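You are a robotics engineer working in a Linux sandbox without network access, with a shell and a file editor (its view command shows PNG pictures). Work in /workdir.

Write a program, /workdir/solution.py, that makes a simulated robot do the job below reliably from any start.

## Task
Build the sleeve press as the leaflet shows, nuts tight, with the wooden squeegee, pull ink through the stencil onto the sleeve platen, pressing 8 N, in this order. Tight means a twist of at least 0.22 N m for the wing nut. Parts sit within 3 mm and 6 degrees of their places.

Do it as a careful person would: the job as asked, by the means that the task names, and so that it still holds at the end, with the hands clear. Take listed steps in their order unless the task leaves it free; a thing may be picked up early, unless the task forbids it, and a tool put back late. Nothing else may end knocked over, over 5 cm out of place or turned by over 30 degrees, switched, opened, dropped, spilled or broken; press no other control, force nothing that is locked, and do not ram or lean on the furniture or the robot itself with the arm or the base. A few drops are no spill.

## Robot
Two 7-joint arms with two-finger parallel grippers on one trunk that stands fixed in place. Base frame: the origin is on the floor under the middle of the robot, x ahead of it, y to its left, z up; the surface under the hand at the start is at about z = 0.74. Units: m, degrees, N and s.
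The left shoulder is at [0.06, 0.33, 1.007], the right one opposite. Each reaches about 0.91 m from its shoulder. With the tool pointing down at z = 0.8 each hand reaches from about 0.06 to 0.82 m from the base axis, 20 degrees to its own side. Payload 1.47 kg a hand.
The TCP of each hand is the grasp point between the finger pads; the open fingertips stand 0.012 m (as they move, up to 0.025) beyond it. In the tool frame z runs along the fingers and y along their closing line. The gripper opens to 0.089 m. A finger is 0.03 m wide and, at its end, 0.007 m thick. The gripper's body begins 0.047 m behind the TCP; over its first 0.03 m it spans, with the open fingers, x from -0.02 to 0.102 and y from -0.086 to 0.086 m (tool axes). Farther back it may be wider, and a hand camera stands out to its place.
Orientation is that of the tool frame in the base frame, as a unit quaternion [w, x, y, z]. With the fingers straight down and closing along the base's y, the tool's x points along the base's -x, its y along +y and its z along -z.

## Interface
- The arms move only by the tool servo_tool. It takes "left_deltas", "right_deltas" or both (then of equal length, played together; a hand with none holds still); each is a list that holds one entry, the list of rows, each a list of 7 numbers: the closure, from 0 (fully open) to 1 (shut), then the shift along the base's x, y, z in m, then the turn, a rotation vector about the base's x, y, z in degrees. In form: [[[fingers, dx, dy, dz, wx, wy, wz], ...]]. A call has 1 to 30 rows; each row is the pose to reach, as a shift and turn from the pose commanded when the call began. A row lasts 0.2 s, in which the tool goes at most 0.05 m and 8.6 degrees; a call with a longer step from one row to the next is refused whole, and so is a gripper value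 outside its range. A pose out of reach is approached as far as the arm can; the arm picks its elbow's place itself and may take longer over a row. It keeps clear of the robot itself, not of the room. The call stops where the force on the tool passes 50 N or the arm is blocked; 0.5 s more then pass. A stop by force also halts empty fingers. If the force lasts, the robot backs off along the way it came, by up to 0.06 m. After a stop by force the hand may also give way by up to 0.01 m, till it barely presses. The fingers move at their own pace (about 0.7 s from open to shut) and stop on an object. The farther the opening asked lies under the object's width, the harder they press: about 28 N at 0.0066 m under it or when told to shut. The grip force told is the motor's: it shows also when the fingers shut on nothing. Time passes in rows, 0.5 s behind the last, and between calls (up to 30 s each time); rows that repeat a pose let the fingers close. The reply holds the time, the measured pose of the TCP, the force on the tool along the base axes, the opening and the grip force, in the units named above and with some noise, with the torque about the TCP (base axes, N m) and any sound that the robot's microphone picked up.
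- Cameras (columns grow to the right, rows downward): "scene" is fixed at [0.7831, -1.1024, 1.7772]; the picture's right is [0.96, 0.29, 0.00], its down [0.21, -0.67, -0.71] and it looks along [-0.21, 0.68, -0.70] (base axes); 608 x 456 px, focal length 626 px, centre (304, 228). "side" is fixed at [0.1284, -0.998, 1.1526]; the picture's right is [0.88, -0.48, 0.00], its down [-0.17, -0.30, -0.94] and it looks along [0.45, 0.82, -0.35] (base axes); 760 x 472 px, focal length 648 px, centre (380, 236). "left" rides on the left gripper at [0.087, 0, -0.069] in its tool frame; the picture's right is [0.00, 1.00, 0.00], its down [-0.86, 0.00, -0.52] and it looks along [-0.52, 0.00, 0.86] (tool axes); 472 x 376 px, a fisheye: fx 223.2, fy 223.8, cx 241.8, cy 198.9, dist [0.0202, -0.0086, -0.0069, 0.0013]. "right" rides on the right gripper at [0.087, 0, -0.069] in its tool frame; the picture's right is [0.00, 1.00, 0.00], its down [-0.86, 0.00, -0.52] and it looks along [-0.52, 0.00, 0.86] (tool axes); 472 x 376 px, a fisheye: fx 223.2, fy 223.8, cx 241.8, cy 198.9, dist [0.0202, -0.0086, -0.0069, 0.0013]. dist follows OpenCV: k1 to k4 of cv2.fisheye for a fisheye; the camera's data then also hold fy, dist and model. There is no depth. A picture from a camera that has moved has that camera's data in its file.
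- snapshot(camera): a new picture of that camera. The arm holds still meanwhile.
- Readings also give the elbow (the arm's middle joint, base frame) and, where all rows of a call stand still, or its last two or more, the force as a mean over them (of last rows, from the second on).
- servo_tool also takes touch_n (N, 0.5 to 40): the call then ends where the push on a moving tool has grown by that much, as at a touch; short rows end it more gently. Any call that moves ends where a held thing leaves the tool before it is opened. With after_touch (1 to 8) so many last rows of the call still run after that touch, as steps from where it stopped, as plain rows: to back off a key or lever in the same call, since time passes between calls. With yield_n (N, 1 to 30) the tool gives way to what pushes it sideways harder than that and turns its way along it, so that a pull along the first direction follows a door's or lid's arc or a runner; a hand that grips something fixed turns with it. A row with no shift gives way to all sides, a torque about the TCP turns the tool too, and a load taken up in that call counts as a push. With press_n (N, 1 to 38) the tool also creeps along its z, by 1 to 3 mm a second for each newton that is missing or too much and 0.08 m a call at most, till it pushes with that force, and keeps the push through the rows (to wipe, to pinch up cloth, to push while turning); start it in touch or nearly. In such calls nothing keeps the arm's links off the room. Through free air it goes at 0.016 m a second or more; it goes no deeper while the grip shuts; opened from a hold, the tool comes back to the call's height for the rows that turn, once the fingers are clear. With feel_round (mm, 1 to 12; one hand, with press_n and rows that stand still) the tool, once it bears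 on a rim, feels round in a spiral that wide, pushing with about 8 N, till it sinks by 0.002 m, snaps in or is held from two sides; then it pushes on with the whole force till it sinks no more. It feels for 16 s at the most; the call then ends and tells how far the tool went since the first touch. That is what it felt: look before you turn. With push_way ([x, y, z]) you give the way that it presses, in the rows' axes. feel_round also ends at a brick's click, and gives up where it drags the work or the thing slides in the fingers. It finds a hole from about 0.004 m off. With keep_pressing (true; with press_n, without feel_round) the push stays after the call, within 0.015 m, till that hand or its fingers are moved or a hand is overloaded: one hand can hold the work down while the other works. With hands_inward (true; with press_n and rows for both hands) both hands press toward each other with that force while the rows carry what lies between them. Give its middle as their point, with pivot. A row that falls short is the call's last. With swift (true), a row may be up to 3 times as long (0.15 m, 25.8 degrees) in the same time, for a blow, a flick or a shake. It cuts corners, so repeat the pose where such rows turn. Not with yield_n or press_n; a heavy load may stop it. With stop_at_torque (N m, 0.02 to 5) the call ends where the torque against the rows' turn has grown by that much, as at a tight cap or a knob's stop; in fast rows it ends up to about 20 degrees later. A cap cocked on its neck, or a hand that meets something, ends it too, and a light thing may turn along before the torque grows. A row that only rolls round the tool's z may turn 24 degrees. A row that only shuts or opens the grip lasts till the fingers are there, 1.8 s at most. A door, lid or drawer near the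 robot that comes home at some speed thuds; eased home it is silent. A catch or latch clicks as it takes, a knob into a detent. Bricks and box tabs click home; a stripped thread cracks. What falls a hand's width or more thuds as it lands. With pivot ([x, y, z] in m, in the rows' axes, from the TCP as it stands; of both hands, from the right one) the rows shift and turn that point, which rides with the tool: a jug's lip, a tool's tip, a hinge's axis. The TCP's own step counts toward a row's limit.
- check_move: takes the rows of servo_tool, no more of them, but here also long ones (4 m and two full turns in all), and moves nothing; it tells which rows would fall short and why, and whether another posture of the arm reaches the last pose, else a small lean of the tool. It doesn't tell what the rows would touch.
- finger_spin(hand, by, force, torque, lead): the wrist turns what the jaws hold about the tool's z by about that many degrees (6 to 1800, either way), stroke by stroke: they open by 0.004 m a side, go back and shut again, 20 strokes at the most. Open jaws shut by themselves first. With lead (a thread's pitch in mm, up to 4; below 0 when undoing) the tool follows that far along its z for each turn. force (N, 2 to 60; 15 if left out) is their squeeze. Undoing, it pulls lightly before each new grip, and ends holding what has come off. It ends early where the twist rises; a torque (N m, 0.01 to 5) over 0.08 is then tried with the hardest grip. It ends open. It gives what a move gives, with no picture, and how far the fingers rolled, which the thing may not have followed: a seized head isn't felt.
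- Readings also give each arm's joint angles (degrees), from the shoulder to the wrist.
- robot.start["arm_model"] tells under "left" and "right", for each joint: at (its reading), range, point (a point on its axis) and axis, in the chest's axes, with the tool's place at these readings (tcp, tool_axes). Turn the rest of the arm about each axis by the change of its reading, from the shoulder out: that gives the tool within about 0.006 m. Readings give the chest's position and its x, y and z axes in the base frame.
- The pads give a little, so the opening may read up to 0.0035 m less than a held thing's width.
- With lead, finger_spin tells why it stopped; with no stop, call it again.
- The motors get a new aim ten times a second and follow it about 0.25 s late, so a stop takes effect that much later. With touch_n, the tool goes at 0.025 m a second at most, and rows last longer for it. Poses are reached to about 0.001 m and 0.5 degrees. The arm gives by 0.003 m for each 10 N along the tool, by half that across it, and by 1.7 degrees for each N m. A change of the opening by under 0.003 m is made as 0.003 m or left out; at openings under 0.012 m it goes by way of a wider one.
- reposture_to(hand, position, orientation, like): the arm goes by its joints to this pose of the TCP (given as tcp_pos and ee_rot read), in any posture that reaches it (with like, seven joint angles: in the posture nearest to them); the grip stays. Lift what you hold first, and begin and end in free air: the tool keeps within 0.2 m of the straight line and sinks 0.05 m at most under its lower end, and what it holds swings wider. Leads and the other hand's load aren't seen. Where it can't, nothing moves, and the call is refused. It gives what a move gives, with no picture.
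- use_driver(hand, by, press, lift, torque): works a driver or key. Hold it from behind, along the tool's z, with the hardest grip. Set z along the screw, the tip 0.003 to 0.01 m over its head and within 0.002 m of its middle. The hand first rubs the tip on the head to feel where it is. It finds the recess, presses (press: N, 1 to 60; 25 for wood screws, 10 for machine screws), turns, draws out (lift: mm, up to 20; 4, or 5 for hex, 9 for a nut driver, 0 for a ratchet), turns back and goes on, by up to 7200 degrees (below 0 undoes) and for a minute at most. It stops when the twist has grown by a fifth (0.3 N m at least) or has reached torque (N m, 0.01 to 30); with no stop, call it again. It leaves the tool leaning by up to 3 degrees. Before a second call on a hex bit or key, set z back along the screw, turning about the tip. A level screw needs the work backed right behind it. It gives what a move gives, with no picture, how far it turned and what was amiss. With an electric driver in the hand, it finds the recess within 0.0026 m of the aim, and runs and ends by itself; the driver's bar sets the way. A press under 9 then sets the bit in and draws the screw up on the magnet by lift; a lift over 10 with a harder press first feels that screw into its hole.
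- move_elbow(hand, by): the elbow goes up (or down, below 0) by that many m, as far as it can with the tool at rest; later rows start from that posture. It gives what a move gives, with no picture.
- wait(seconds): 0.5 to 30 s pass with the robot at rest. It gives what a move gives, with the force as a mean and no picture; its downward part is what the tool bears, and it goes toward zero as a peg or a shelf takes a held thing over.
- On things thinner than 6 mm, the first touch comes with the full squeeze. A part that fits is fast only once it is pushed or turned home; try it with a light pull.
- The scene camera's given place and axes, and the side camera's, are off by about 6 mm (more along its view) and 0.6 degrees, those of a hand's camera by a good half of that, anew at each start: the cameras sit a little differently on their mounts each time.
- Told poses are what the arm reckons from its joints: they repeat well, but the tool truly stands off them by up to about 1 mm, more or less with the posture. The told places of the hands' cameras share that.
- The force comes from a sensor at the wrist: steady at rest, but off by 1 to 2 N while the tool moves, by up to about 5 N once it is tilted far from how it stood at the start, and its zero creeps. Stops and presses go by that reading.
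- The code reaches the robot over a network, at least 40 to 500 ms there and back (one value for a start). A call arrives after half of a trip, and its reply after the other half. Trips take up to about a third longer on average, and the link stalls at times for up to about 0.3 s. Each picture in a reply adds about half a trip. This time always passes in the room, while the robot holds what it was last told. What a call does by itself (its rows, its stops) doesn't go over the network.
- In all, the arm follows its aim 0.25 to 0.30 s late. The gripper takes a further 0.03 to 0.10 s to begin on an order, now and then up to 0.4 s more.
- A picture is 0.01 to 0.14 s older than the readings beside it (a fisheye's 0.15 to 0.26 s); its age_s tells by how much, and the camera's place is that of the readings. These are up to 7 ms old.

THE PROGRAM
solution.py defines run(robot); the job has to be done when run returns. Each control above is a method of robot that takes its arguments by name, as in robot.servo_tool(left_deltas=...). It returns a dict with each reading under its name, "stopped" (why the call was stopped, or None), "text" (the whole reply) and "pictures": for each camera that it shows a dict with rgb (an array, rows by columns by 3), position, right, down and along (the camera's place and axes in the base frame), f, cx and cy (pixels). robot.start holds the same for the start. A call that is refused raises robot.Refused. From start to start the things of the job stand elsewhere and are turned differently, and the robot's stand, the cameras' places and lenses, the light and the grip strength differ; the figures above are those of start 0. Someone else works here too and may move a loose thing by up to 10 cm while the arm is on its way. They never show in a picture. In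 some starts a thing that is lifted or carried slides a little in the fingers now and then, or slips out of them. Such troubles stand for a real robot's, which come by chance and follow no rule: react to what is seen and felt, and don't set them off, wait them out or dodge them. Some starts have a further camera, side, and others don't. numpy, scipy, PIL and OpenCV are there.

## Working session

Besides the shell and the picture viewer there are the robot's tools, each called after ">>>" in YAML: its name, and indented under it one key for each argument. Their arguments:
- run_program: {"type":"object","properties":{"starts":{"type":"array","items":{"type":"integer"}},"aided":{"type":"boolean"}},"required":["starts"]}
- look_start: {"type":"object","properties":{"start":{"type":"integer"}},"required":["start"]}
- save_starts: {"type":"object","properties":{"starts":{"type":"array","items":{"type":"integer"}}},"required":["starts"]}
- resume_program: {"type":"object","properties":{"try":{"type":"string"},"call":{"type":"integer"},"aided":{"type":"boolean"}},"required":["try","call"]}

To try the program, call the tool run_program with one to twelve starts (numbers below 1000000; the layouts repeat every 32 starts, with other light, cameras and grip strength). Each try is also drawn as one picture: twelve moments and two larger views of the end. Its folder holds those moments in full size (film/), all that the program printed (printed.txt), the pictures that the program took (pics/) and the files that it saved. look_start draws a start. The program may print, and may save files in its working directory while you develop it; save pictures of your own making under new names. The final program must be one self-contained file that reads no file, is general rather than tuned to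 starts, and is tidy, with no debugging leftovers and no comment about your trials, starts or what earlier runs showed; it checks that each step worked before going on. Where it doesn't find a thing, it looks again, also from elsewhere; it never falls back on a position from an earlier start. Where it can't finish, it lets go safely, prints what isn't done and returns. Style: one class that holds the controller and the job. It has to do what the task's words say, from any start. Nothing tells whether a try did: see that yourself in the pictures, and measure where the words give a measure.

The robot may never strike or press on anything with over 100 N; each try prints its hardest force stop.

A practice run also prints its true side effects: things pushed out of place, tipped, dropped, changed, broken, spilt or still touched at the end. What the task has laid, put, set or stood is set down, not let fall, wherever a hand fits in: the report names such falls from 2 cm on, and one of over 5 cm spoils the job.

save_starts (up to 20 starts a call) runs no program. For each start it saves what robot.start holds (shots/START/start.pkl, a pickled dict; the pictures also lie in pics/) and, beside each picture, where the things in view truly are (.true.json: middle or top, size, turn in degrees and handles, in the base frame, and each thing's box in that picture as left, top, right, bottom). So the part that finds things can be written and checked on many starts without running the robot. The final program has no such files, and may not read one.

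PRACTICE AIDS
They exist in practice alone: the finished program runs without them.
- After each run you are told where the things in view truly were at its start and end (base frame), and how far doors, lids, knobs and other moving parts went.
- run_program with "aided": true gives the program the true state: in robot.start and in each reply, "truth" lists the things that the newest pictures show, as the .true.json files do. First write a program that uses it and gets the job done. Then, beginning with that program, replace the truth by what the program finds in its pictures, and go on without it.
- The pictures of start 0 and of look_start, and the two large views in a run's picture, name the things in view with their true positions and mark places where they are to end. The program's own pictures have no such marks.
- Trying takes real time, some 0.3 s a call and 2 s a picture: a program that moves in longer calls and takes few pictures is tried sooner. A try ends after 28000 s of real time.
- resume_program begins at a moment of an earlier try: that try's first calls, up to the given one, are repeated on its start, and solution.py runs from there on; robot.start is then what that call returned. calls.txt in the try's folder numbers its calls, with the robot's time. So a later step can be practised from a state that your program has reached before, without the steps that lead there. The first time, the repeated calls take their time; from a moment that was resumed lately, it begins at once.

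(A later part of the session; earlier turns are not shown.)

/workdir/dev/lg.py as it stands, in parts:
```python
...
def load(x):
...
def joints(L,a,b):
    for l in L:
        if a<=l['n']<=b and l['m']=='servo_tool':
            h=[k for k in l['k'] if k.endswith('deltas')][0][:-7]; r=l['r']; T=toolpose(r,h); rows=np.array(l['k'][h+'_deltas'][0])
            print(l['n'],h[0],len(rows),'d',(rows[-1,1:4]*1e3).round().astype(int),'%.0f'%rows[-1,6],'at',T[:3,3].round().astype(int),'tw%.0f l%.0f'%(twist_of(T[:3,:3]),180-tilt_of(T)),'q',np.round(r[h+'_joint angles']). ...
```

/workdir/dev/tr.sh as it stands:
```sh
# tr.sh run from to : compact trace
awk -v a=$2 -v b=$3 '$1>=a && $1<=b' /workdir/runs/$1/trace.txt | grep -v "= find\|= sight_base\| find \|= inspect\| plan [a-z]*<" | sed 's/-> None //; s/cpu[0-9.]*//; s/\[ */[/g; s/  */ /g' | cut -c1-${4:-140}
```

```bash
cd /workdir/dev && cat p4_plan.py
```

```text
# ---------------------------------------------------------------- planning

SAFE_LEVEL, FULL_STRETCH = 72, 644
MAP_CORNER, MAP_CELL, MAP_SIZE = np.array([-300., -640]), 2, (640, 380)
ROUND = range(0, 180, 15)

# How to hold an upright part: (turns of the closing line about the part's z, width, middle of the grip, how far the
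# fingertips go below that middle).
UPRIGHT_HOLDS = {
    'spacer': [(ROUND, 20, (0, 0, 9), 6)],
    'rail': [([0], 38, (x, 0, 7), 5) for x in range(-80, 81, 20)],
    'washer': [(ROUND, 24, (0, 0, 2.2), 3.7)],
    'nut': [([0], 3, (0, 0, 16), 4.5)],
    'fork': [([0], 16, (0, 0, 11), 8), ([90], 58, (0, 0, 11), 8)],
    'riser': [([0], 36, (x, 0, 9), 7) for x in range(-30, 31, 15)],
    'platen': [([0], 56, (x, 0, 7), 5) for x in range(-45, 46, 15)],
    'pad': [(ROUND, 30, (0, 0, 19), 11)],
    'screen': [([0], 18, (0, y, 10), 7) for y in (-66, 66)],
    'squeegee': [([0], 22, (0, 0, 50), 18)],
}
# How to hold a lying part: (the part's axis along which the fingers close, or None for across a round part, width,
# the middle of the grip on the part's z, how far the fingertips go below that middle, how far above it they may end).
LYING_HOLDS = {
    'spacer': [(None, 20, 9, 8, -1.2), (2, 18, 9, 8, 5)],
    'nut': [(0, 38, 13.5, 14, -0.6), (2, 10, 5, 0, 4.5)],
    'fork': [(0, 58, 11, 6, 3), (2, 23, 11.5, 6, 3)],
    'pad': [(None, 30, 17, 11, -1.2), (2, 43, 21.5, 10, -4)],
    'squeegee': [(0, 56, 55, 9, 3)],
}


def tilt_of(pose):
    return angle_between(pose[:3, 2], UP)


def coincide(shape, pose, other):
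    """Whether a part that is seen at one pose may well be at the other."""
    offsets = apply(pose, shape.points) - apply(other, shape.points)
    return norm(offsets.mean(0)[:2]) < 3.5 and abs(offsets[:, 2]).max() < 6


def stand_level(stand, points, margin):
    """The height of the leaflet's stand, whose face leans back, within a margin of points of the press frame."""
    x, y, _ = np.moveaxis(apply(inv(stand), points), -1, 0)
    rise = np.clip(2 * (x + STAND_DEPTH / 2 + 8 + margin), 0, STAND_HEIGHT + margin)
    return TABLE_LEVEL + rise * (abs(y) < STAND_WIDTH / 2 + margin)


def height_maps(base, stand, things):
    """How high things stand over the press frame: exactly, with a narrow margin round them and with a wide one."""
    heights = np.full(MAP_SIZE, TABLE_LEVEL, np.float32)
    solids = [apply(inv(base) @ pose, solid) for shape, pose in [(BOARD, base), (BASE, base), *things]
              for solid in shape.solids]
    for solid in sorted(solids, key=lambda solid: solid[:, 2].max()):
        paint(heights, (solid[:, :2] - MAP_CORNER) / MAP_CELL, round(solid[:, 2].max(), 1))
    y, x = np.indices(MAP_SIZE) * MAP_CELL + MAP_CORNER[::-1, None, None]
    heights = np.maximum(heights, np.float32(stand_level(stand, np.dstack([x, y, 0 * x]), 6)))
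    return SimpleNamespace(base=base, back=inv(base), exact=heights, narrow=cv2.dilate(heights, disc(2)),
                           wide=cv2.dilate(heights, disc(8)))


def disc(radius):
    return cv2.getStructuringElement(cv2.MORPH_ELLIPSE, (2 * round(radius / MAP_CELL) + 1,) * 2)


def height_under(heights, points):
    cells = ((points[:, :2] - MAP_CORNER) / MAP_CELL).round().astype(int).clip(0, np.array(MAP_SIZE[::-1]) - 1)
    return heights[cells[:, 1], cells[:, 0]]


def sunk(heights, pose, points):
    """How far the points, at a pose in the press frame, would have to rise to clear a height map."""
    points = apply(pose, points)
    return np.max(height_under(heights, points) - points[:, 2])


def hand_sunk(ground, tool, width):
    """How far a hand that grips a width would have to rise: for its fingers, for its body, and to have ample room."""
    fingers, rest = gripper_points(width, opening_for(width))
    tool = ground.back @ tool
    return sunk(ground.narrow, tool, fingers), sunk(ground.wide, tool, rest) + 3, sunk(ground.wide, tool, fingers)


def opening_for(width):
    return max(width + 9, 14)


def holds(name, pose, base):
    """The ways to hold a part. Each has a frame in the middle of the grip, with y along the closing line."""
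    if tilt_of(pose) < 35:
        for turns, width, middle, depth in UPRIGHT_HOLDS[name]:
            for turn in turns:
                yield SimpleNamespace(frame=pose @ frame(middle, turn * UP), width=width, depth=depth, slack=-1.2,
                                      contacts=[apply(pose, middle)], cost=(middle[0] / 27) ** 2)
        return
    for axis, width, middle, depth, slack in LYING_HOLDS.get(name, []):
        line = unit(np.cross(UP, pose[:3, 2])) if axis is None else pose[:3, axis]
        point = apply(pose, UP * middle)
        by_wing_tips = name == 'nut' and axis == 0
        y = unit(line * [1, 1, not by_wing_tips])
        x = unit(np.cross(y, UP))
        if abs(line[2]) < 0.55:
            yield SimpleNamespace(frame=frame(point, np.transpose([x, y, np.cross(x, y)])), width=width, depth=depth,
                                  slack=slack, contacts=point + np.outer([1, -1], line) * width / 2,
                                  cost=4 * abs(y[2]) + 14 * (by_wing_tips and at_edge(name, inv(base) @ pose)))


def jutting(name, pose, tool, width):
    """How far the fingers would have to rise to clear what juts out of a part beyond the width that they grip."""
    x, y, z = apply(inv(tool) @ pose, SHAPES[name].edge).T
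    return np.max(fingertip(width) - z[(abs(x) < 17) & (abs(y) > width / 2 + 2)], initial=-np.inf)


def grasps(name, pose, ground):
    """Tool poses that hold a part well and touch nothing else."""
    upright = tilt_of(pose) < 35
    leans = (0, 7, 14, 21, 28, -7, -14, -21) if upright else (0, -7, -14, -20, -26, 10, 20)
    shifts = (0, -8, 8) if upright else range(-12, 13, 2)
    for hold, azimuth, lean, shift in product(holds(name, pose, ground.base), (0, 180), leans, shifts):
        turn = tool_turn(azimuth, lean)
        past = max((hold.depth - 15.5 * abs(turn[2, 0]) + shift * turn[2, 0]) / -turn[2, 2], 3)
        tool = hold.frame @ frame(turn @ [shift, 0, past - fingertip(hold.width)], turn)
        fingers, body, ample = hand_sunk(ground, tool, hold.width)
        rise = max(0, fingers + 0.6, body, 0 if upright else jutting(name, pose, tool, hold.width) + 0.8)
        tool = shifted(tool, UP * rise)
        x, _, z = apply(inv(tool), hold.contacts).T
        aside, below = 15.5 - abs(x).max(), fingertip(hold.width) - z.max()
        if aside > 2.5 and below > -hold.slack:
            cost = hold.cost + 0.8 * max(0, 4 - min(aside, below)) + 1.5 * (ample > max(rise, fingers + 0.5))
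            yield SimpleNamespace(tool=tool, width=hold.width, lean=lean, in_part=inv(pose) @ tool,
                                  grounded=fingers - rise > -1.2,
                                  cost=cost + (0.08 * abs(lean) + 0.1 * abs(shift) + 0.3 * rise) * upright)


def nudges(name, pose, ground):
    """Strokes of the shut fingers that push a part out of a tight place."""
    points = apply(pose, SHAPES[name].edge)
    centre, fingers = points.mean(0), gripper_points(0, 0)[0]
    for azimuth, flip in product(range(0, 360, 15), (0, 180)):
        way, side, _ = tool_turn(azimuth).T
        along, across = (points - centre) @ way, (points - centre) @ side
        start = frame(centre + way * (along[abs(across) < 16].min() - 19), tool_turn(azimuth + flip))
        rise = 1 + max(sunk(ground.narrow, ground.back @ shifted(start, way * k), fingers) for k in (0, 13, 26))
        start = shifted(start, UP * rise)
        caught = points[abs(across) < 6, 2].max() - start[2, 3] + fingertip(0)
        after = apply(ground.back, points + 22 * way)
        if (caught > 2.5 and after[:, 0].min() > TABLE_EDGE and sunk(ground.exact, np.eye(4), after) < 1.5
                and max(hand_sunk(ground, shifted(start, way * k), 0)[1] for k in (0, 13, 26)) < 0):
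            crowd = np.mean(height_under(ground.wide, after) > after[:, 2].min() + 3)
            freed = any(grasps(name, shifted(pose, 22 * way), ground))
            yield SimpleNamespace(start=start, way=way * 26, cost=crowd + 1 / caught - freed)


def wrist_distance(shoulder, tool):
    x, y, z = (shoulder - tool[:3, 3]) @ tool[:3, :3]
    return np.hypot(np.hypot(x, y) - WRIST_OFFSET, z + WRIST_HEIGHT)


def unstretched(shoulder, tool):
    """The tool pose, drawn in if it would stretch the arm so far that the elbow may lock."""
    excess = max(0, wrist_distance(shoulder, tool) - FULL_STRETCH)
    return shifted(tool, unit((shoulder - tool[:3, 3]) * [1, 1, 0]) * excess)


def winding(shoulder, tool):
    """Roughly how far the wrist is rolled from the middle of its range."""
    return wrap(twist_of(tool[:3, :3]) - bearing(tool[:3, 3] - shoulder))


def strain(shoulder, tool, base):
    """A cost for how near a tool pose, and the way down to it, come to the arm's limits."""
    above = shifted(tool, UP * max(0, base[2, 3] + SAFE_LEVEL + 28 - tool[2, 3]))
    low, high = wrist_distance(shoulder, tool), wrist_distance(shoulder, above)
    if max(low, high) > FULL_STRETCH - 2 or low < 95:
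        return np.inf
    return (max(0, high - 620) / 8 + max(0, 160 - low) / 15 + max(0, abs(winding(shoulder, tool)) - 100) / 30)


def within_reach(shoulder, place, farthest=680):
    """The nearest place at the same height that the hand reaches pointing straight down."""
    out = (place - shoulder) * [1, 1, 0]
    return place + unit(out) * (np.clip(norm(out), 235, farthest) - norm(out))


def route(shoulder, start, roll, end):
    """Poses from start to end that keep away from the shoulder and turn the way that the wrist's range allows."""
    places = start[:3, 3], end[:3, 3]
    first = roll + wrap(winding(shoulder, start) - roll)
    turn = winding(shoulder, end) - first
    whole = abs(turn + wrap(bearing(places[1] - shoulder) - bearing(places[0] - shoulder)))
    count = int(max(norm(places[1] - places[0]) / 42, (whole + angle_between(start[:3, 2], end[:3, 2])) / 7.8)) + 1
    nearest = min(260, *(norm((place - shoulder)[:2]) for place in places))
    poses = []
    for share in np.arange(1, count + 1) / count:
        place = places[0] + share * (places[1] - places[0])
        out = (place - shoulder) * [1, 1, 0]
        axis = start[:3, 2] + share * (end[:3, 2] - start[:3, 2])
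        poses.append(frame(place + unit(out) * max(0, nearest - norm(out)),
                           swing(-UP, axis) @ tool_turn(bearing(out) + first + share * turn)))
    return poses


def spaced(poses, shift, turn):
    """The poses after the first, with more filled in so that no step is longer than the given shift and turn."""
    filled = []
    for a, b in zip(poses, poses[1:]):
        move, spin = b[:3, 3] - a[:3, 3], rotvec(b[:3, :3] @ a[:3, :3].T)
        count = int(max(norm(move) / shift, norm(spin) / turn)) + 1
        filled += [frame(a[:3, 3] + move * k / count, rot(spin * k / count) @ a[:3, :3]) for k in range(1, count + 1)]
    return filled


def fittings(shoulder, name, options, goals, ground):
    """Plans that take a part straight to one of the goal poses."""
    for grasp in options:
        places = [(strain(shoulder, goal @ grasp.in_part, ground.base), k) for k, goal in enumerate(goals)]
        for cost, k in sorted(places)[:2]:
            place = goals[k] @ grasp.in_part
            if cost < np.inf and max(hand_sunk(ground, place, grasp.width)[:2]) < (5 if name == 'washer' else 0):
                yield SimpleNamespace(grasp=grasp, goal=goals[k], place=place, cost=grasp.cost + cost)


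def free_spots(name, ground):
    """Places on the base or the board with level, free ground round them."""
    radius = SHAPES[name].radius
    around = disc(radius + 17 if radius < 50 else 22)
    level = cv2.dilate(ground.exact, around) - cv2.erode(ground.exact, around) < 0.5
    spots = box(range(-140, 141, 20), range(-420, 421, 20), [0])
    spots[:, 2] = ground_level(spots)
    return apply(ground.base, spots[height_under(level, spots)
                                    & (abs(height_under(ground.exact, spots) - spots[:, 2]) < 0.5)])


def set_down_turns(name, grasp):
    """The leans with which a held part can be set down, each with a cost that favours leaving it upright."""
    for lean in (grasp.lean, 46, 52, 58, 64, 69):
        turn = tool_turn(0, lean)
        pose = frame(turn=turn) @ inv(grasp.in_part)
        tilt = min(tilt_of(pose), 180 - tilt_of(pose)) if name == 'spacer' else tilt_of(pose)
        lowest_finger = turn[2, 2] * fingertip(grasp.width) - 15.5 * abs(turn[2, 0])
        drop = np.min(apply(pose, SHAPES[name].points)[:, 2]) - lowest_finger
        if drop < 14 or lean == grasp.lean:
            stands = tilt < (3 if name == 'squeegee' else 27)
            yield lean, (0.002 * tilt ** 2 if stands else 9 + 0.03 * tilt) + 0.03 * abs(lean) + 0.15 * max(0, drop)


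def set_downs(shoulder, name, grasp, lean, spots, ground):
    """Tool poses that put a held part down on one of the spots."""
    shape = SHAPES[name]
    held = apply(inv(grasp.in_part), shape.edge)
    middle = apply(inv(grasp.in_part), shape.centre)
    for spot in spots:
        outward = bearing(spot - shoulder)
        azimuths = outward + np.array([90, -90, 65, -65, 115, -115] if lean > 40 else [0, 45, -45, 90, -90])
        if shape.radius > 50:
            azimuths = bearing(ground.base[:3, 0]) + np.array([90, -90, 0])
        for azimuth in azimuths:
            turn = tool_turn(azimuth, lean)
            lowest = min(np.min(held @ turn[2]), np.min(gripper_points(grasp.width, grasp.width)[0] @ turn[2]))
            tool = frame(spot - [*(turn @ middle)[:2], lowest], turn)
            if strain(shoulder, tool, ground.base) < 2.5:
                _, body, ample = hand_sunk(ground, tool, grasp.width)
                if max(body, ample, sunk(ground.wide, ground.back @ tool, held)) < 1.5:
                    yield tool
                    break


def stagings(shoulder, name, options, spots, ground):
    """Plans that set a part down on one of the spots, upright if they can; the best first."""
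    ways = sorted(((grasp.cost + cost, k, lean) for k, grasp in enumerate(options)
                   for lean, cost in set_down_turns(name, grasp)))
    tried = {}
    for cost, k, lean in ways:
        kind = lean, options[k].lean, options[k].width
        tried[kind] = tried.get(kind, 0) + 1
        if tried[kind] <= 2:
            for place in islice(set_downs(shoulder, name, options[k], lean, spots, ground), 0, 7, 6):
                yield SimpleNamespace(grasp=options[k], goal=None, place=place, cost=cost)
```

```bash
cd /workdir/dev && python - <<'E'
import lg, numpy as np
r,L=lg.load('030_start400')
lg.joints(L,298,345)
e=[l for l in L if l['n']==314 and l['m']=='servo_tool'][0]['r']
print(e['left_tcp_pos'],e['right_tcp_pos'],e['right_elbow'],e['right_joint angles'])
E
```

```text
299 l 22 d [  50 -612 -210] -92 at [ 380 -142  872] tw-48 l26 q [-98, -67, 113, 54, 51, 112, -15] e [146, 62, 1104]  
301 l 4 d [53 46  0] 0 at [433 -96 872] tw-48 l26 q [-102, -67, 112, 56, 49, 111, -22] e [167, 70, 1104]  
303 l 1 d [-27 -22   0] -0 at [ 406 -118  871] tw-49 l26 q [-100, -67, 112, 55, 50, 112, -19] e [155, 65, 1104]  
304 l 2 d [  0   0 -84] 0 at [ 406 -117  787] tw-49 l26 q [-98, -73, 114, 61, 53, 103, -21] e [146, 53, 1073]  
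305 l 9 d [ 0 -1 -9] 0 at [ 406 -119  779] tw-49 l26 q [-97, -73, 114, 61, 54, 102, -20] e [144, 51, 1070]  
306 l 1 d [0 0 1] 0 at [ 406 -119  780] tw-49 l26 q [-97, -73, 114, 61, 54, 102, -20] e [144, 51, 1070]  
307 l 2 d [0 0 0] 0 at [ 406 -119  780] tw-49 l26 q [-97, -73, 114, 61, 54, 102, -20] e [144, 51, 1070]  
308 l 6 d [ 0  0 91] 0 at [ 406 -118  872] tw-49 l26 q [-99, -67, 112, 55, 50, 111, -19] e [153, 64, 1104]  
309 l 21 d [ -3 -25  -6] 64 at [ 404 -144  866] tw38 l69 q [-60, -92, 96, 80, 21, 76, 91] e [-40, 50, 991]  
310 l 2 d [  0   0 -85] 0 at [ 403 -144  830] tw38 l69 q [-61, -95, 98, 79, 23, 75, 93] e [-36, 50, 976] the held thing left the tool; the comman 
311 l 2 d [0 0 0] 0 at [ 402 -144  830] tw38 l69 q [-61, -95, 98, 79, 23, 75, 94] e [-36, 50, 976]  
312 l 5 d [ 0  0 36] 0 at [ 403 -143  866] tw38 l69 q [-60, -91, 96, 81, 20, 76, 91] e [-41, 50, 994]  
313 l 16 d [-73 613 216] 6 at [ 403 -143  866] tw38 l69 q [-60, -91, 96, 81, 20, 75, 91] e [-41, 50, 994]  OUT
314 r 16 d [ -15  332 -215] 84 at [ 325 -256  949] tw11 l1 q [4, -40, 10, 154, 7, 66, -2] e [-91, -333, 1264]  the arm was blocked (hand on the other  
315 r 16 d [171 -26 -18] -101 at [ 496 -284  930] tw-90 l0 q [-19, -4, 24, 127, 2, 57, 94] e [94, -319, 1302]  
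317 r 6 d [  0 151   1] 0 at [ 496 -132  931] tw-90 l0 q [-8, 4, 33, 119, -3, 58, 116] e [130, -311, 1296]  
319 r 6 d [  0 149   0] -0 at [496  18 931] tw-90 l0 q [6, 23, 38, 99, -16, 64, 139] e [207, -282, 1261]  
321 r 20 d [-62  31   0] 135 at [434  49 930] tw45 l0 q [-9, 27, 64, 104, -27, 66, 19] e [219, -308, 1257]  
323 r 18 d [-104 -519  151] -90 at [ 330 -470 1082] tw-45 l0 q [-34, -34, 5, 128, 3, 85, 14] e [-37, -258, 1279]  
324 l 5 d [0 0 5] 0 at [ 405 -139  862] tw37 l70 q [-59, -91, 97, 83, 19, 73, 92] e [-46, 52, 994]  OUT
325 l 18 d [ 91 642  69] 46 at [ 405 -139  862] tw37 l70 q [-59, -91, 97, 83, 19, 73, 92] e [-46, 52, 994]  OUT
327 l 5 d [0 0 4] 0 at [ 405 -139  862] tw37 l70 q [-59, -91, 97, 83, 19, 73, 92] e [-46, 52, 994]  OUT
328 l 18 d [ 91 492  69] 46 at [ 405 -139  862] tw37 l70 q [-59, -91, 97, 83, 19, 73, 92] e [-46, 52, 994]  OUT
330 l 5 d [0 0 4] 0 at [ 405 -139  862] tw37 l70 q [-59, -91, 97, 83, 19, 73, 92] e [-46, 52, 994]  OUT
331 l 18 d [ 91 342  69] 46 at [ 405 -139  862] tw37 l70 q [-59, -91, 97, 83, 19, 73, 92] e [-46, 52, 994]  OUT
333 l 5 d [0 0 4] 0 at [ 405 -139  862] tw37 l70 q [-59, -91, 97, 83, 19, 73, 92] e [-46, 52, 994]  OUT
334 l 22 d [ 30 311  69] -71 at [ 405 -138  862] tw37 l70 q [-59, -91, 97, 83, 19, 73, 92] e [-47, 52, 994]  OUT
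336 l 5 d [0 0 5] 0 at [ 405 -138  863] tw37 l70 q [-59, -91, 97, 83, 19, 73, 92] e [-47, 52, 995]  OUT
337 l 16 d [-75 608 219] 7 at [ 405 -138  863] tw37 l70 q [-59, -91, 97, 83, 19, 73, 92] e [-47, 52, 995]  OUT
338 r 12 d [ -15  347 -215] 73 at [ 330 -470 1082] tw-45 l0 q [-34, -34, 5, 128, 3, 85, 14] e [-37, -258, 1279] the arm was blocked (arm near the robot' 
339 r 13 d [ -10  368 -215] 61 at [ 330 -470 1082] tw-45 l0 q [-34, -34, 5, 128, 3, 85, 14] e [-37, -258, 1279] the arm was blocked (arm near the robot' 
340 r 13 d [ -15  344 -215] 74 at [ 330 -470 1082] tw-45 l0 q [-34, -34, 5, 128, 3, 85, 14] e [-37, -258, 1279] the arm was blocked (arm near the robot' 
341 r 13 d [  -9  371 -215] 59 at [ 330 -470 1082] tw-45 l0 q [-34, -34, 5, 128, 3, 85, 14] e [-37, -258, 1279] the arm was blocked (arm near the robot' 
342 r 9 d [ 122  188 -151] -45 at [ 330 -470 1082] tw-45 l0 q [-34, -34, 5, 128, 3, 85, 14] e [-37, -258, 1279] the arm was blocked (arm near the robot' 
343 r 13 d [ -12  361 -215] 65 at [ 330 -470 1082] tw-45 l0 q [-34, -34, 5, 128, 3, 85, 14] e [-37, -258, 1279] the arm was blocked (arm near the robot' 
344 r 13 d [ -15  345 -215] 74 at [ 330 -470 1082] tw-45 l0 q [-34, -34, 5, 128, 3, 85, 14] e [-37, -258, 1279] the arm was blocked (arm near the robot' 
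345 r 1 d [0 0 0] 0 at [ 330 -470 1082] tw-45 l0 q [-34, -34, 5, 128, 3, 85, 14] e [-37, -258, 1279]  
[0.4084, -0.1343, 0.8555] [0.325, -0.2565, 0.9489] [-0.0909, -0.3331, 1.2639] [4.4, -40.5, 9.6, 154.1, 7.3, 65.5, -2.1]
```

```bash
cd /workdir/dev && cat p1_geo.py | sed -n 1,111p; cat kin.py | head -60
```

```text
"""Builds the sleeve press from its loose parts and pulls one print with the squeegee.

Lengths are in mm, angles in degrees, forces in N. A pose is a 4 x 4 matrix. A part's own frame has its origin in
the middle of its underside, z up and x along its length. The press frame has its origin in the middle of the base's
top and x toward the studs.
"""
import re
from functools import lru_cache
from itertools import islice, product
from types import SimpleNamespace

import cv2
import numpy as np
from scipy.spatial import ConvexHull
from scipy.spatial.transform import Rotation

UP = np.array([0., 0., 1.])
DOWN = np.diag([-1., 1., -1.])
inv = np.linalg.inv
norm = np.linalg.norm


# ---------------------------------------------------------------- geometry

def rot(vector):
    return Rotation.from_rotvec(vector, degrees=True).as_matrix()


def rotvec(matrix):
    return Rotation.from_matrix(matrix).as_rotvec(degrees=True)


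def unit(v):
    return v / np.maximum(norm(v, axis=-1, keepdims=True), 1e-12)


def wrap(angle, period=360):
    return (angle + period / 2) % period - period / 2


def angle_between(a, b):
    return np.degrees(np.arccos(np.clip(np.sum(unit(a) * unit(b), axis=-1), -1, 1)))


def bearing(v):
    return np.degrees(np.arctan2(v[..., 1], v[..., 0]))


def frame(place=(0, 0, 0), turn=(0, 0, 0)):
    """A pose from a position and a rotation (vector or matrix)."""
    pose = np.eye(4)
    pose[:3, :3] = turn if np.ndim(turn) == 2 else rot(turn)
    pose[:3, 3] = place
    return pose


def apply(pose, points):
    return np.asarray(points) @ pose[:3, :3].T + pose[:3, 3]


def shifted(pose, by):
    return frame(pose[:3, 3] + by, pose[:3, :3])


def turned_about(pose, point, turn):
    return frame(point, turn) @ frame(-np.asarray(point)) @ pose


def swing(start, end):
    """The shortest rotation that takes one direction to another."""
    axis = np.cross(start, end)
    return rot((unit(axis) if norm(axis) > 1e-9 else np.array([1., 0, 0])) * angle_between(start, end))


def tool_turn(azimuth, lean=0.):
    """Tool orientation with the camera's side toward azimuth; a positive lean raises the camera."""
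    return rot([0, 0, azimuth + 180]) @ rot([0, lean, 0]) @ DOWN


def twist_of(turn):
    """The azimuth that the camera's side has once the tool is swung to point straight down."""
    return bearing(swing(turn[:, 2], -UP) @ turn[:, 0])


def box(xs, ys, zs):
    return np.array([[x, y, z] for x in xs for y in ys for z in zs], float)


def lattice(ranges, pitch):
    """Points all over the surface of a box."""
    axes = [np.linspace(a, b, int(abs(b - a) // pitch) + 2) for a, b in ranges]
    grid = np.stack(np.meshgrid(*axes, indexing='ij'), axis=-1)
    surface = np.ones(grid.shape[:3], bool)
    surface[1:-1, 1:-1, 1:-1] = False
    return grid[surface]


def lathe(profile, x=0., y=0., sides=32):
    """A convex solid of revolution from (radius, height) pairs."""
    angles = np.arange(sides) * 2 * np.pi / sides
    return np.array([[x + r * np.cos(a), y + r * np.sin(a), z] for r, z in profile for a in angles])


def slab(outline, thickness, side=1):
    """A convex plate in the x-z plane from (x, z) pairs, mirrored in x if side is -1."""
    return np.array([[side * x, y, z] for x, z in outline for y in (-thickness / 2, thickness / 2)], float)


def fingertip(opening):
    """How far the fingertips stand beyond the TCP."""
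    return np.sqrt(51.1 ** 2 - (opening / 2 - 10) ** 2) - 25.6
def run(robot):
    s=C(robot); import os
    k=int(os.getcwd().split('start')[-1])//32%3
    s.go('left',frame([330,470,1080],tool_turn(45)),hold=0); h='right'; out=[]
    home=None
    for y in(-430,-230,-30):
        p=np.array([[330,470,600][k],y,900.]); b=bearing(p-SHOULDER[h])
        for a in(0,30,60,90,120,-30,-60,-90,-120):
            s.go(h,frame(p,tool_turn(b+a))); q0=s.state[h+'_joint angles']
            for leans in((0,-26),(-26,35),(35,68),(68,0)):
                A=s.pose(h); n=int(abs(leans[1]-leans[0])/8)+1
                P=[frame(p,tool_turn(b+a,l)) for l in np.linspace(*leans,n+1)[1:]]
                rows=[[0,*((q[:3,3]-A[:3,3])/1e3),*rotvec(q[:3,:3]@A[:3,:3].T)] for q in P]
                c=robot.check_move(right_deltas=[rows])['text']; t0=s.state['time']
                try: r=s.play(h,P+P[-1:])
                except robot.Refused as e: break
                e=s.pose(h); out.append(dict(p=p,a=a,lean=leans[1],q0=q0,q=s.state[h+'_joint angles'],elbow=s.state[h+'_elbow'],chk=c,err=(norm(e[:3,3]-p),norm(rotvec(e[:3,:3]@P[-1][:3,:3].T))),dt=s.state['time']-t0,stop=r['stopped'],T=e))
                if out[-1]['err'][1]>4: s.go(h,frame(p,tool_turn(b+a))); break
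    pickle.dump(out,open('kin.pkl','wb')); print(len(s.miss))
```

```bash
cd /workdir/dev; t=$(grep 'left the tool' ../runs/030_start409/trace.txt | head -1 | awk '{print $1}'); bash tr.sh 030_start409 $(python -c "print($t-12)") $(python -c "print($t+200)") 170 | grep -v "locate \(screen\|platen\|squeegee\|riser\|pad\|fork\|nut\|rail\)" | head -50
```

```text
 516.9 #241 refine <genexpr> moved [2. 1.1 -0. ] turn [0. -0. -0.2] sup 0.71 vs press base [-0.2 0.5 -0.7] t0
 516.9 #241 insert <104.3 105.0 56.1|0> 14 7
 521.8 #243 = descend <104.3 105.0 76.7|0> 0 -> -0.3 F [-0.3 -0.5 0.3] M0.00 w22.7 <104.4 104.5 76.4|0>
 526.8 #245 !! sink stopped in row 10 (left hand): the held thing left the tool; the commanded pose is now the measured one
 526.8 #245 !! insert stopped in row 10 (left hand): the held thing left the tool; the commanded pose is now the measured one
 528.5 #246 = grip 33 F [-0.2 -0.5 0.4] M0.00 w32.6 <104.7 108.1 64.5|0>
 530.5 #247 untangle
 530.5 #247 inspect washer<105.4 108.1 38.4|0> t0
 538.1 #253 locate washer ['<176.3 133.9 -18.0|0> 0.01+0.24', '<180.0 91.2 -30.0|0> 0.01+0.22', '<180.1 199.4 -30.0|0> 0.01+0.21']
 538.1 #253 !! inspect it is not where it was
 538.1 #253 untangle
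 538.1 #253 survey
 575.4 #270 refine <genexpr> moved [-0.5 -0.3 0. ] turn [-0. 0. -0.1] sup 0.68 vs press base [-0.8 0.2 -0.7] t0
 575.4 #270 refine <genexpr> moved [-9.7 4.2 0. ] turn [-0. 0. 0.1] sup 0.67 vs press base [-0.7 0.2 -0.7] t0
 575.4 #270 take_stock [8]
 575.4 #270 locate washer ['<-152.8 -333.8 -11.8|31> 0.62+0.45', '<-101.2 -419.3 -18.0|0> 0.54+0.39', '<-113.8 -425.3 -29.9|0> 0.44+0.39']
 575.4 #270 inspect washer<-152.8 -333.8 -11.8|31> t31
 599.8 #276 locate washer []
 599.8 #276 !! inspect it is not where it was
 599.8 #276 untangle
 599.8 #276 survey
 636.0 #293 refine <genexpr> moved [-0.1 0.1 0. ] turn [-0. 0. 0.1] sup 0.67 vs press base [-0.8 0.3 -0.7] t0
 636.0 #293 refine <genexpr> moved [2.1 4.3 0. ] turn [-0. 0. 0.1] sup 0.67 vs press base [-0.9 0.3 -0.7] t0
 636.0 #293 take_stock [8]
 636.0 #293 locate washer ['<-149.5 -332.3 -8.3|18> 0.61+0.44', '<-100.6 -419.5 -18.0|0> 0.51+0.48', '<130.2 -113.7 -18.0|0> 0.60+0.30']
 636.0 #293 inspect washer<-100.6 -419.5 -18.0|0> t0
 660.1 #300 locate washer []
 660.1 #300 !! inspect it is not where it was
 660.1 #300 untangle
 660.1 #300 survey
 696.8 #317 refine <genexpr> moved [0. -0.1 0. ] turn [-0. 0. -0.] sup 0.69 vs press base [-0.9 0.2 -0.7] t0
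 696.8 #317 refine <genexpr> moved [-9.8 4.2 0. ] turn [-0. 0. 0.1] sup 0.69 vs press base [-0.8 0.2 -0.7] t0
 696.8 #317 take_stock [8]
 696.8 #317 locate washer ['<-98.1 -420.1 -18.0|0> 0.61+0.41', '<-150.6 -332.7 -12.2|29> 0.63+0.38', '<158.8 -32.2 -30.0|0> 0.15+0.38']
 696.8 #317 inspect washer<-98.1 -420.1 -18.0|0> t0
 722.3 #324 locate washer []
 722.3 #324 !! inspect it is not where it was
 722.3 #324 untangle
 722.3 #324 survey
```

```bash
cd /workdir/dev && cat p3_vis.py | sed -n 1,300p
```

```text
# ---------------------------------------------------------------- pictures

def make_view(picture, mount=np.eye(4)):
    """One picture of a hand camera. `told` is the camera's pose as the robot tells it, `pose` the corrected one."""
    axes = Rotation.from_matrix(np.transpose([picture['right'], picture['down'], picture['along']]))
    told = frame(np.array(picture['position']) * 1000, axes.as_matrix())
    view = SimpleNamespace(told=told, pose=told @ mount, image=np.asarray(picture['rgb'], np.float32),
                           focal=np.array([picture['f'], picture['fy']]), lens=[*picture['dist'][::-1], 1],
                           middle=np.array([picture['cx'], picture['cy']]) - 0.5, chances=None, creases=True)
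    view.usable = np.zeros(view.image.shape[:2], np.uint8)
    view.usable[3:-3, 3:-3] = pixel_rays(view)[3:-3, 3:-3, 2] > 0.51
    return view


def project(view, points, pose=None):
    pose = view.pose if pose is None else pose
    ray = (points - pose[:3, 3]) @ pose[:3, :3]
    across = np.hypot(ray[..., 0], ray[..., 1]) + 1e-9
    angle = np.arctan2(across, ray[..., 2]).clip(0, 1.5)
    return ray[..., :2] * (angle * np.polyval(view.lens, angle ** 2) / across)[..., None] * view.focal + view.middle


def pixel_rays(view):
    """Each pixel's direction in the camera's frame."""
    flat = (np.stack(np.indices(view.image.shape[:2])[::-1], axis=-1) - view.middle) / view.focal
    angles = np.linspace(0, 1.5, 200)
    angle = np.interp(norm(flat, axis=-1), angles * np.polyval(view.lens, angles ** 2), angles)
    return np.dstack([unit(flat) * np.sin(angle)[..., None], np.cos(angle)])


def paint(canvas, pixels, value, margin=0):
    """Fills the convex hull of the pixel positions."""
    outline = cv2.convexHull((pixels * 8).round().astype(np.int32))
    cv2.fillConvexPoly(canvas, outline, value, shift=3)
    if margin:
        cv2.polylines(canvas, [outline], True, value, 2 * margin + 1, shift=3)


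def sample(image, pixels):
    """The image's values at any array of pixel positions; 0 outside it."""
    shape = pixels.shape[:-1]
    if not pixels.size:
        return np.zeros(shape + image.shape[2:], image.dtype)
    grid = pixels.reshape(shape[0], -1, 2).astype(np.float32)
    return cv2.remap(image, grid, None, cv2.INTER_LINEAR).reshape(shape + image.shape[2:])


def match_edges(shape, pose, view, reach, others=()):
    """Pairs the shape's visible edge points with the picture's edges within `reach` pixels of them."""
    eye = view.pose[:3, 3]
    index, outline = visible_edges(shape, apply(inv(pose), eye))
    points = apply(pose, shape.edge[index])
    pixels = project(view, points)
    keep = (sample(view.usable, pixels) > 0) & (outline | view.creases)
    for other, other_pose in others:
        back = inv(other_pose)
        keep &= ~hides(other, apply(back, points + 0.5 * unit(eye - points)), apply(back, eye))
    index, points, pixels = index[keep], points[keep], pixels[keep]
    along = unit(project(view, points + 0.1 * shape.tangent[index] @ pose[:3, :3].T) - pixels)
    across = along[:, ::-1] * [1, -1]
    steps = np.arange(-reach - 1, reach + 1.1, 0.5)
    line = pixels[:, None] + across[:, None] * steps[:, None]
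    values = sum(sample(view.image, line + k * along[:, None]) for k in (-1, 0, 1)) / 3
    slope = norm(values[:, 3:] + values[:, 2:-1] - values[:, 1:-2] - values[:, :-3], axis=2) / 2
    steps = (steps[3:] + steps[:-3]) / 2
    peak = (slope[:, 1:-1] >= slope[:, 2:]) & (slope[:, 1:-1] > slope[:, :-2])
    merit = peak * np.sqrt(slope[:, 1:-1]) * np.exp(-0.5 * (steps[1:-1] / reach) ** 2)
    best, rows = merit.argmax(1) + 1, np.arange(len(index))
    before, at, after = (slope[rows, best + k] for k in (-1, 0, 1))
    offset = steps[best] + 0.25 * (before - after) / np.minimum(before - 2 * at + after, -1e-6)
    weight = np.clip(at / 15, 0, 1) * peak[rows, best - 1]
    return SimpleNamespace(view=view, points=shape.edge[index], across=across, offset=offset, weight=weight,
                           found=pixels + across * offset[:, None], outline=outline[keep])


def misfit(match, pose, camera=None):
    return np.sum((project(match.view, apply(pose, match.points), camera) - match.found) * match.across, axis=1)


def robust_step(errors, values, weights, spread, scale):
    """One Gauss-Newton step on `values` that is little swayed by errors over `scale`; `spread` is their prior."""
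    start = errors(values)
    slopes = np.stack([(errors(values + 0.01 * e) - start) / 0.01 for e in np.eye(len(values))], axis=1)
    stiffness = 1 / np.square(spread)
    step = np.zeros(len(values))
    for _ in range(4):
        trust = weights / (1 + ((start + slopes @ step) / scale) ** 2)
        step = -np.linalg.solve(slopes.T @ (slopes * trust[:, None]) + np.diag(stiffness),
                                slopes.T @ (trust * start) + stiffness * values)
    return values + step


def edge_support(matches):
    """The share of the outline that has a clear edge right on it in the pictures."""
    hits = np.concatenate([(m.weight * np.exp(-0.5 * (m.offset / 0.7) ** 2))[m.outline] for m in matches])
    return hits.sum() / max(len(hits), 20)


def refine(shape, pose, views, spread=(5, 5, 2, 10, 10, 10), reaches=(4, 3, 2, 2, 1.5), others=()):
    """Moves a shape until its edges lie on those of the pictures. Returns its pose and its edge support."""
    centre = apply(pose, shape.centre)

    def moved(v):
        return shifted(turned_about(pose, centre, v[3:]), v[:3])

    values = np.zeros(6)
    for reach in reaches:
        matches = [match_edges(shape, moved(values), view, reach, others) for view in views]
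        values = robust_step(lambda v: np.concatenate([misfit(m, moved(v)) for m in matches]), values,
                             np.concatenate([m.weight for m in matches]), spread, reach / 4)
    return moved(values), edge_support(matches)


def calibrate(views, base, mount, height_spread, reaches):
    """Finds how a hand camera really sits on its mount, together with the base's pose, from pictures of the base."""
    def unpack(v):
        return mount @ frame(v[:3], v[3:6]), shifted(turned_about(base, base[:3, 3], v[9] * UP), v[6:9])

    def errors(v):
        new_mount, new_base = unpack(v)
        return np.concatenate([misfit(m, new_base, m.view.told @ new_mount) for m in matches])

    values = np.zeros(10)
    for reach in reaches:
        matches = [match_edges(BASE, unpack(values)[1], view, reach) for view in views]
        values = robust_step(errors, values, np.concatenate([m.weight for m in matches]),
                             [4, 4, 4, 0.5, 0.5, 0.5, 20, 20, height_spread, 5], reach / 4)
        for view in views:
            view.pose = view.told @ unpack(values)[0]
    return (*unpack(values), edge_support(matches))


def plane_grid(centre, half, pitch):
    """A square grid of points on a level plane; rows run along y and columns along x."""
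    steps = np.arange(-half, half + 1) * pitch
    return centre + np.stack([*np.meshgrid(steps, steps), np.zeros((len(steps),) * 2)], axis=-1)


def colour_features(view):
    return np.log(cv2.GaussianBlur(view.image, (0, 0), 0.8) + 8) @ TINTS.T


def find_base(views, level):
    """A rough pose of the press: a dark square on a long, light board that is redder than the table."""
    pitch, centre = 4, np.array([520., 0, level])
    grid = plane_grid(centre, 200, pitch)
    x, y = (plane_grid(np.zeros(3), 130, pitch)[..., k] for k in (0, 1))
    best = -np.inf, None
    layers = []
    for view in views:
        pixels = project(view, grid)
        seen = sample(view.usable, pixels).astype(np.float32)
        features = sample(colour_features(view), pixels)
        for weights in ([1, 0, -4], [0, 0, 4]):
            value = features @ np.float32(weights)
            around = cv2.GaussianBlur(value * seen, (0, 0), 5) / (cv2.GaussianBlur(seen, (0, 0), 5) + 1e-6)
            layers.append(seen * np.clip(value - around, -0.15, 0.15))
    for yaw in range(-30, 31, 3):
        u, v, _ = np.moveaxis(np.stack([x, y, 0 * x], axis=-1) @ rot([0, 0, yaw]), -1, 0)
        out_of_base = np.maximum(abs(u) - 130, abs(v) - 140)
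        out_of_board = np.maximum(abs(u) - 165, abs(v) - 450)
        templates = [np.sign(d) * (abs(d) < 16) for d in (out_of_base, -out_of_board)]
        score = sum(cv2.matchTemplate(sum(layers[k::2]), templates[k].astype(np.float32), cv2.TM_CCORR) * weight
                    for k, weight in enumerate((1, 0.4)))
        _, top, _, (column, row) = cv2.minMaxLoc(score)
        if top > best[0]:
            best = top, frame(grid[row + 130, column + 130], [0, 0, yaw])
    return best[1]


def backdrop(view, base):
    """What lies behind each pixel: 1 the table, 2 the board, 3 the base, 0 anything else."""
    camera = inv(base) @ view.pose
    rays = pixel_rays(view) @ camera[:3, :3].T
    labels = np.zeros(view.usable.shape, np.uint8)
    for label, level, near, far, wide in ((1, TABLE_LEVEL, TABLE_EDGE + 2, 330, 620), (2, BOARD_LEVEL, -165, 165, 450),
                                          (3, 0, -130, 130, 140)):
        x, y, _ = np.moveaxis(camera[:3, 3] + rays * (level - camera[2, 3]) / np.minimum(rays[..., 2:], -1e-3), -1, 0)
        labels[(x > near) & (x < far) & (abs(y) < wide)] = label
    return labels


def colour_chances(view, base):
    """For each material, how likely each pixel is to show it. Table, board and base serve as the white balance."""
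    if view.chances is None:
        features, view.backdrop = colour_features(view), backdrop(view, base)
        ground = (view.backdrop * view.usable)[::4, ::4]
        excess = features[::4, ::4] - np.float32([COLOURS[k][0] for k in ('board', 'table', 'board', 'walnut')])[ground]
        worth = np.float32([0, 0.1, 1, 0.5])[ground]
        trials = excess[ground > 0][::max(1, np.count_nonzero(ground) // 60)]

        def trust(light):
            return worth * np.exp(-0.5 * np.square((excess - light) / np.float32([0.3, 0.04, 0.03])).sum(2))

        light = usual = max(trials, key=lambda trial: trust(trial).sum(), default=np.zeros(3, np.float32))
        for _ in range(3):
            weight = trust(light)
            usual = (excess * weight[..., None]).sum((0, 1)) / (weight.sum() + 1e-6)
            light = ((cv2.GaussianBlur(excess * weight[..., None], (0, 0), 8) + 0.01 * usual)
                     / (cv2.GaussianBlur(weight, (0, 0), 8) + 0.01)[..., None])
        features -= cv2.resize(light, features.shape[1::-1])
        odds = {name: (1 + np.square((features - mean) / spread).sum(2) / 6) ** -4.5 / spread.prod()
                for name, (mean, spread) in zip(COLOURS, np.float32(list(COLOURS.values())))}
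        total = sum(odds.values()) + 0.1
        view.chances = {name: value / total for name, value in odds.items()}
    return view.chances


def find_stand(views, base):
    """The pose of the leaflet's stand in the press frame: the wide oblong behind the board where no table shows."""
    pitch = 4
    grid = plane_grid(np.array([310., 0, TABLE_LEVEL]), 100, pitch)
    table = np.zeros(grid.shape[:2], np.float32)
    for view in views:
        pixels = project(view, apply(base, grid))
        table = np.maximum(table, sample(colour_chances(view, base)['table'] * view.usable, pixels))
    table = (2 * table - 1) * (grid[..., 0] > 172)
    best = -np.inf, None
    for yaw in range(-18, 19, 2):
        x, y, _ = np.moveaxis(plane_grid(np.zeros(3), 65, pitch) @ rot([0, 0, yaw]), -1, 0)
        outside = np.maximum(-x - STAND_DEPTH / 2, abs(y) - STAND_WIDTH / 2)
        template = np.sign(outside) * (abs(outside) < 20) * (x < 0)
        _, top, _, (column, row) = cv2.minMaxLoc(cv2.matchTemplate(table, np.float32(template), cv2.TM_CCORR))
        if top > best[0]:
            best = top, frame(grid[row + 65, column + 65], [0, 0, yaw])
    return best[1]


def evidence(view, base, colour, others):
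    """Per pixel: from 1 where the colour is seen to -1 where it isn't; 0 where it may belong to something else."""
    values = 2 * colour_chances(view, base)[colour] - 1
    telling = view.usable.copy()
    if colour in ('metal', 'black'):
        telling[(view.backdrop == 0) & (values > -0.5)] = 0
    if colour == 'redwood':
        paint(telling, project(view, apply(base, lattice([(-130, 130), (-140, 140), (BOARD_LEVEL, 0)], 30))), 0, 2)
    for solid, own in zip(BASE.solids + BOARD.solids, BASE.colours + BOARD.colours):
        if own == colour:
            paint(telling, project(view, apply(base, solid)), 0, 1)
    for shape, pose in others:
        paint(telling, project(view, apply(pose, shape.edge)), 0, 1)
    return values * telling


def colour_view(view, seen):
    """A stand-in for a view that shows only the outlines of a part's colours."""
    image = np.dstack(list(seen.values())) * 20
    usable = cv2.erode(np.uint8(image[..., 0] != 0), np.ones((5, 5)))
    return SimpleNamespace(**{**vars(view), 'image': image, 'usable': usable, 'creases': False})


def silhouettes(shape, pose, eye, centre, half, pitch):
    """For each of the shape's colours, where it shows when cast from the eye onto a plane_grid."""
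    names = list(dict.fromkeys(shape.colours))
    canvas = np.zeros((2 * half + 1,) * 2, np.uint8)
    solids = [apply(pose, solid) - eye for solid in shape.solids]
    for k in np.argsort([-norm(solid.mean(0)) for solid in solids]):
        cast = eye[:2] + solids[k][:, :2] * (centre[2] - eye[2]) / solids[k][:, 2:]
        paint(canvas, (cast - centre[:2]) / pitch + half, names.index(shape.colours[k]) + 1)
    return {name: np.float32(canvas == k + 1) for k, name in enumerate(names)}


def sharpness(view, point):
    """A weight for what a view tells about a place: little from afar, nothing from low down."""
    ray = view.pose[:3, 3] - point
    return (unit(ray)[..., 2] > 0.45) * unit(ray)[..., 2] * (100 / norm(ray, axis=-1)) ** 2


def overlap(shape, pose, views, maps):
    """How well the shape's silhouettes agree with the colours in the pictures, from 0 to 1."""
    centre, pitch = apply(pose, shape.centre), max(0.7, shape.radius / 60)
    half = int(1.6 * shape.radius / pitch) + 8
    shared = joint = whole = 1e-6
    for view, seen in zip(views, maps):
        pixels, weight = project(view, plane_grid(centre, half, pitch)), sharpness(view, centre)
        masks = silhouettes(shape, pose, view.pose[:3, 3], centre, half, pitch)
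        body = sum(masks.values())
        fringe = cv2.dilate(body, np.ones((17, 17))) - body
        for colour, mask in masks.items():
            values = sample(seen[colour], pixels)
            shared += weight * np.sum(mask * values.clip(0))
            joint += weight * np.sum(mask * abs(values) + fringe * values.clip(0) * (colour == shape.colours[0]))
            whole += weight * mask.sum()
    return shared / max(joint, 0.25 * whole)


def resting(shape, foot, tilt, roll, yaw):
    """The pose in which a shape rests on level ground with its middle over `foot`."""
    turn = rot([0, 0, yaw]) @ rot([tilt, 0, 0]) @ rot([0, 0, roll])
    return frame(foot - [*(turn @ shape.centre)[:2], np.min(shape.points @ turn[2])], turn)


def guesses(name, views, maps, foot, reach):
    """Resting poses of a part within `reach` of a point on the ground that best explain the colours seen there."""
    shape, found = SHAPES[name], []
    pitch = max(1., shape.radius / 35)
    half, slack = int(1.5 * shape.radius / pitch) + 3, int(reach / pitch)
    for tilt, roll, period in RESTS[name]:
```

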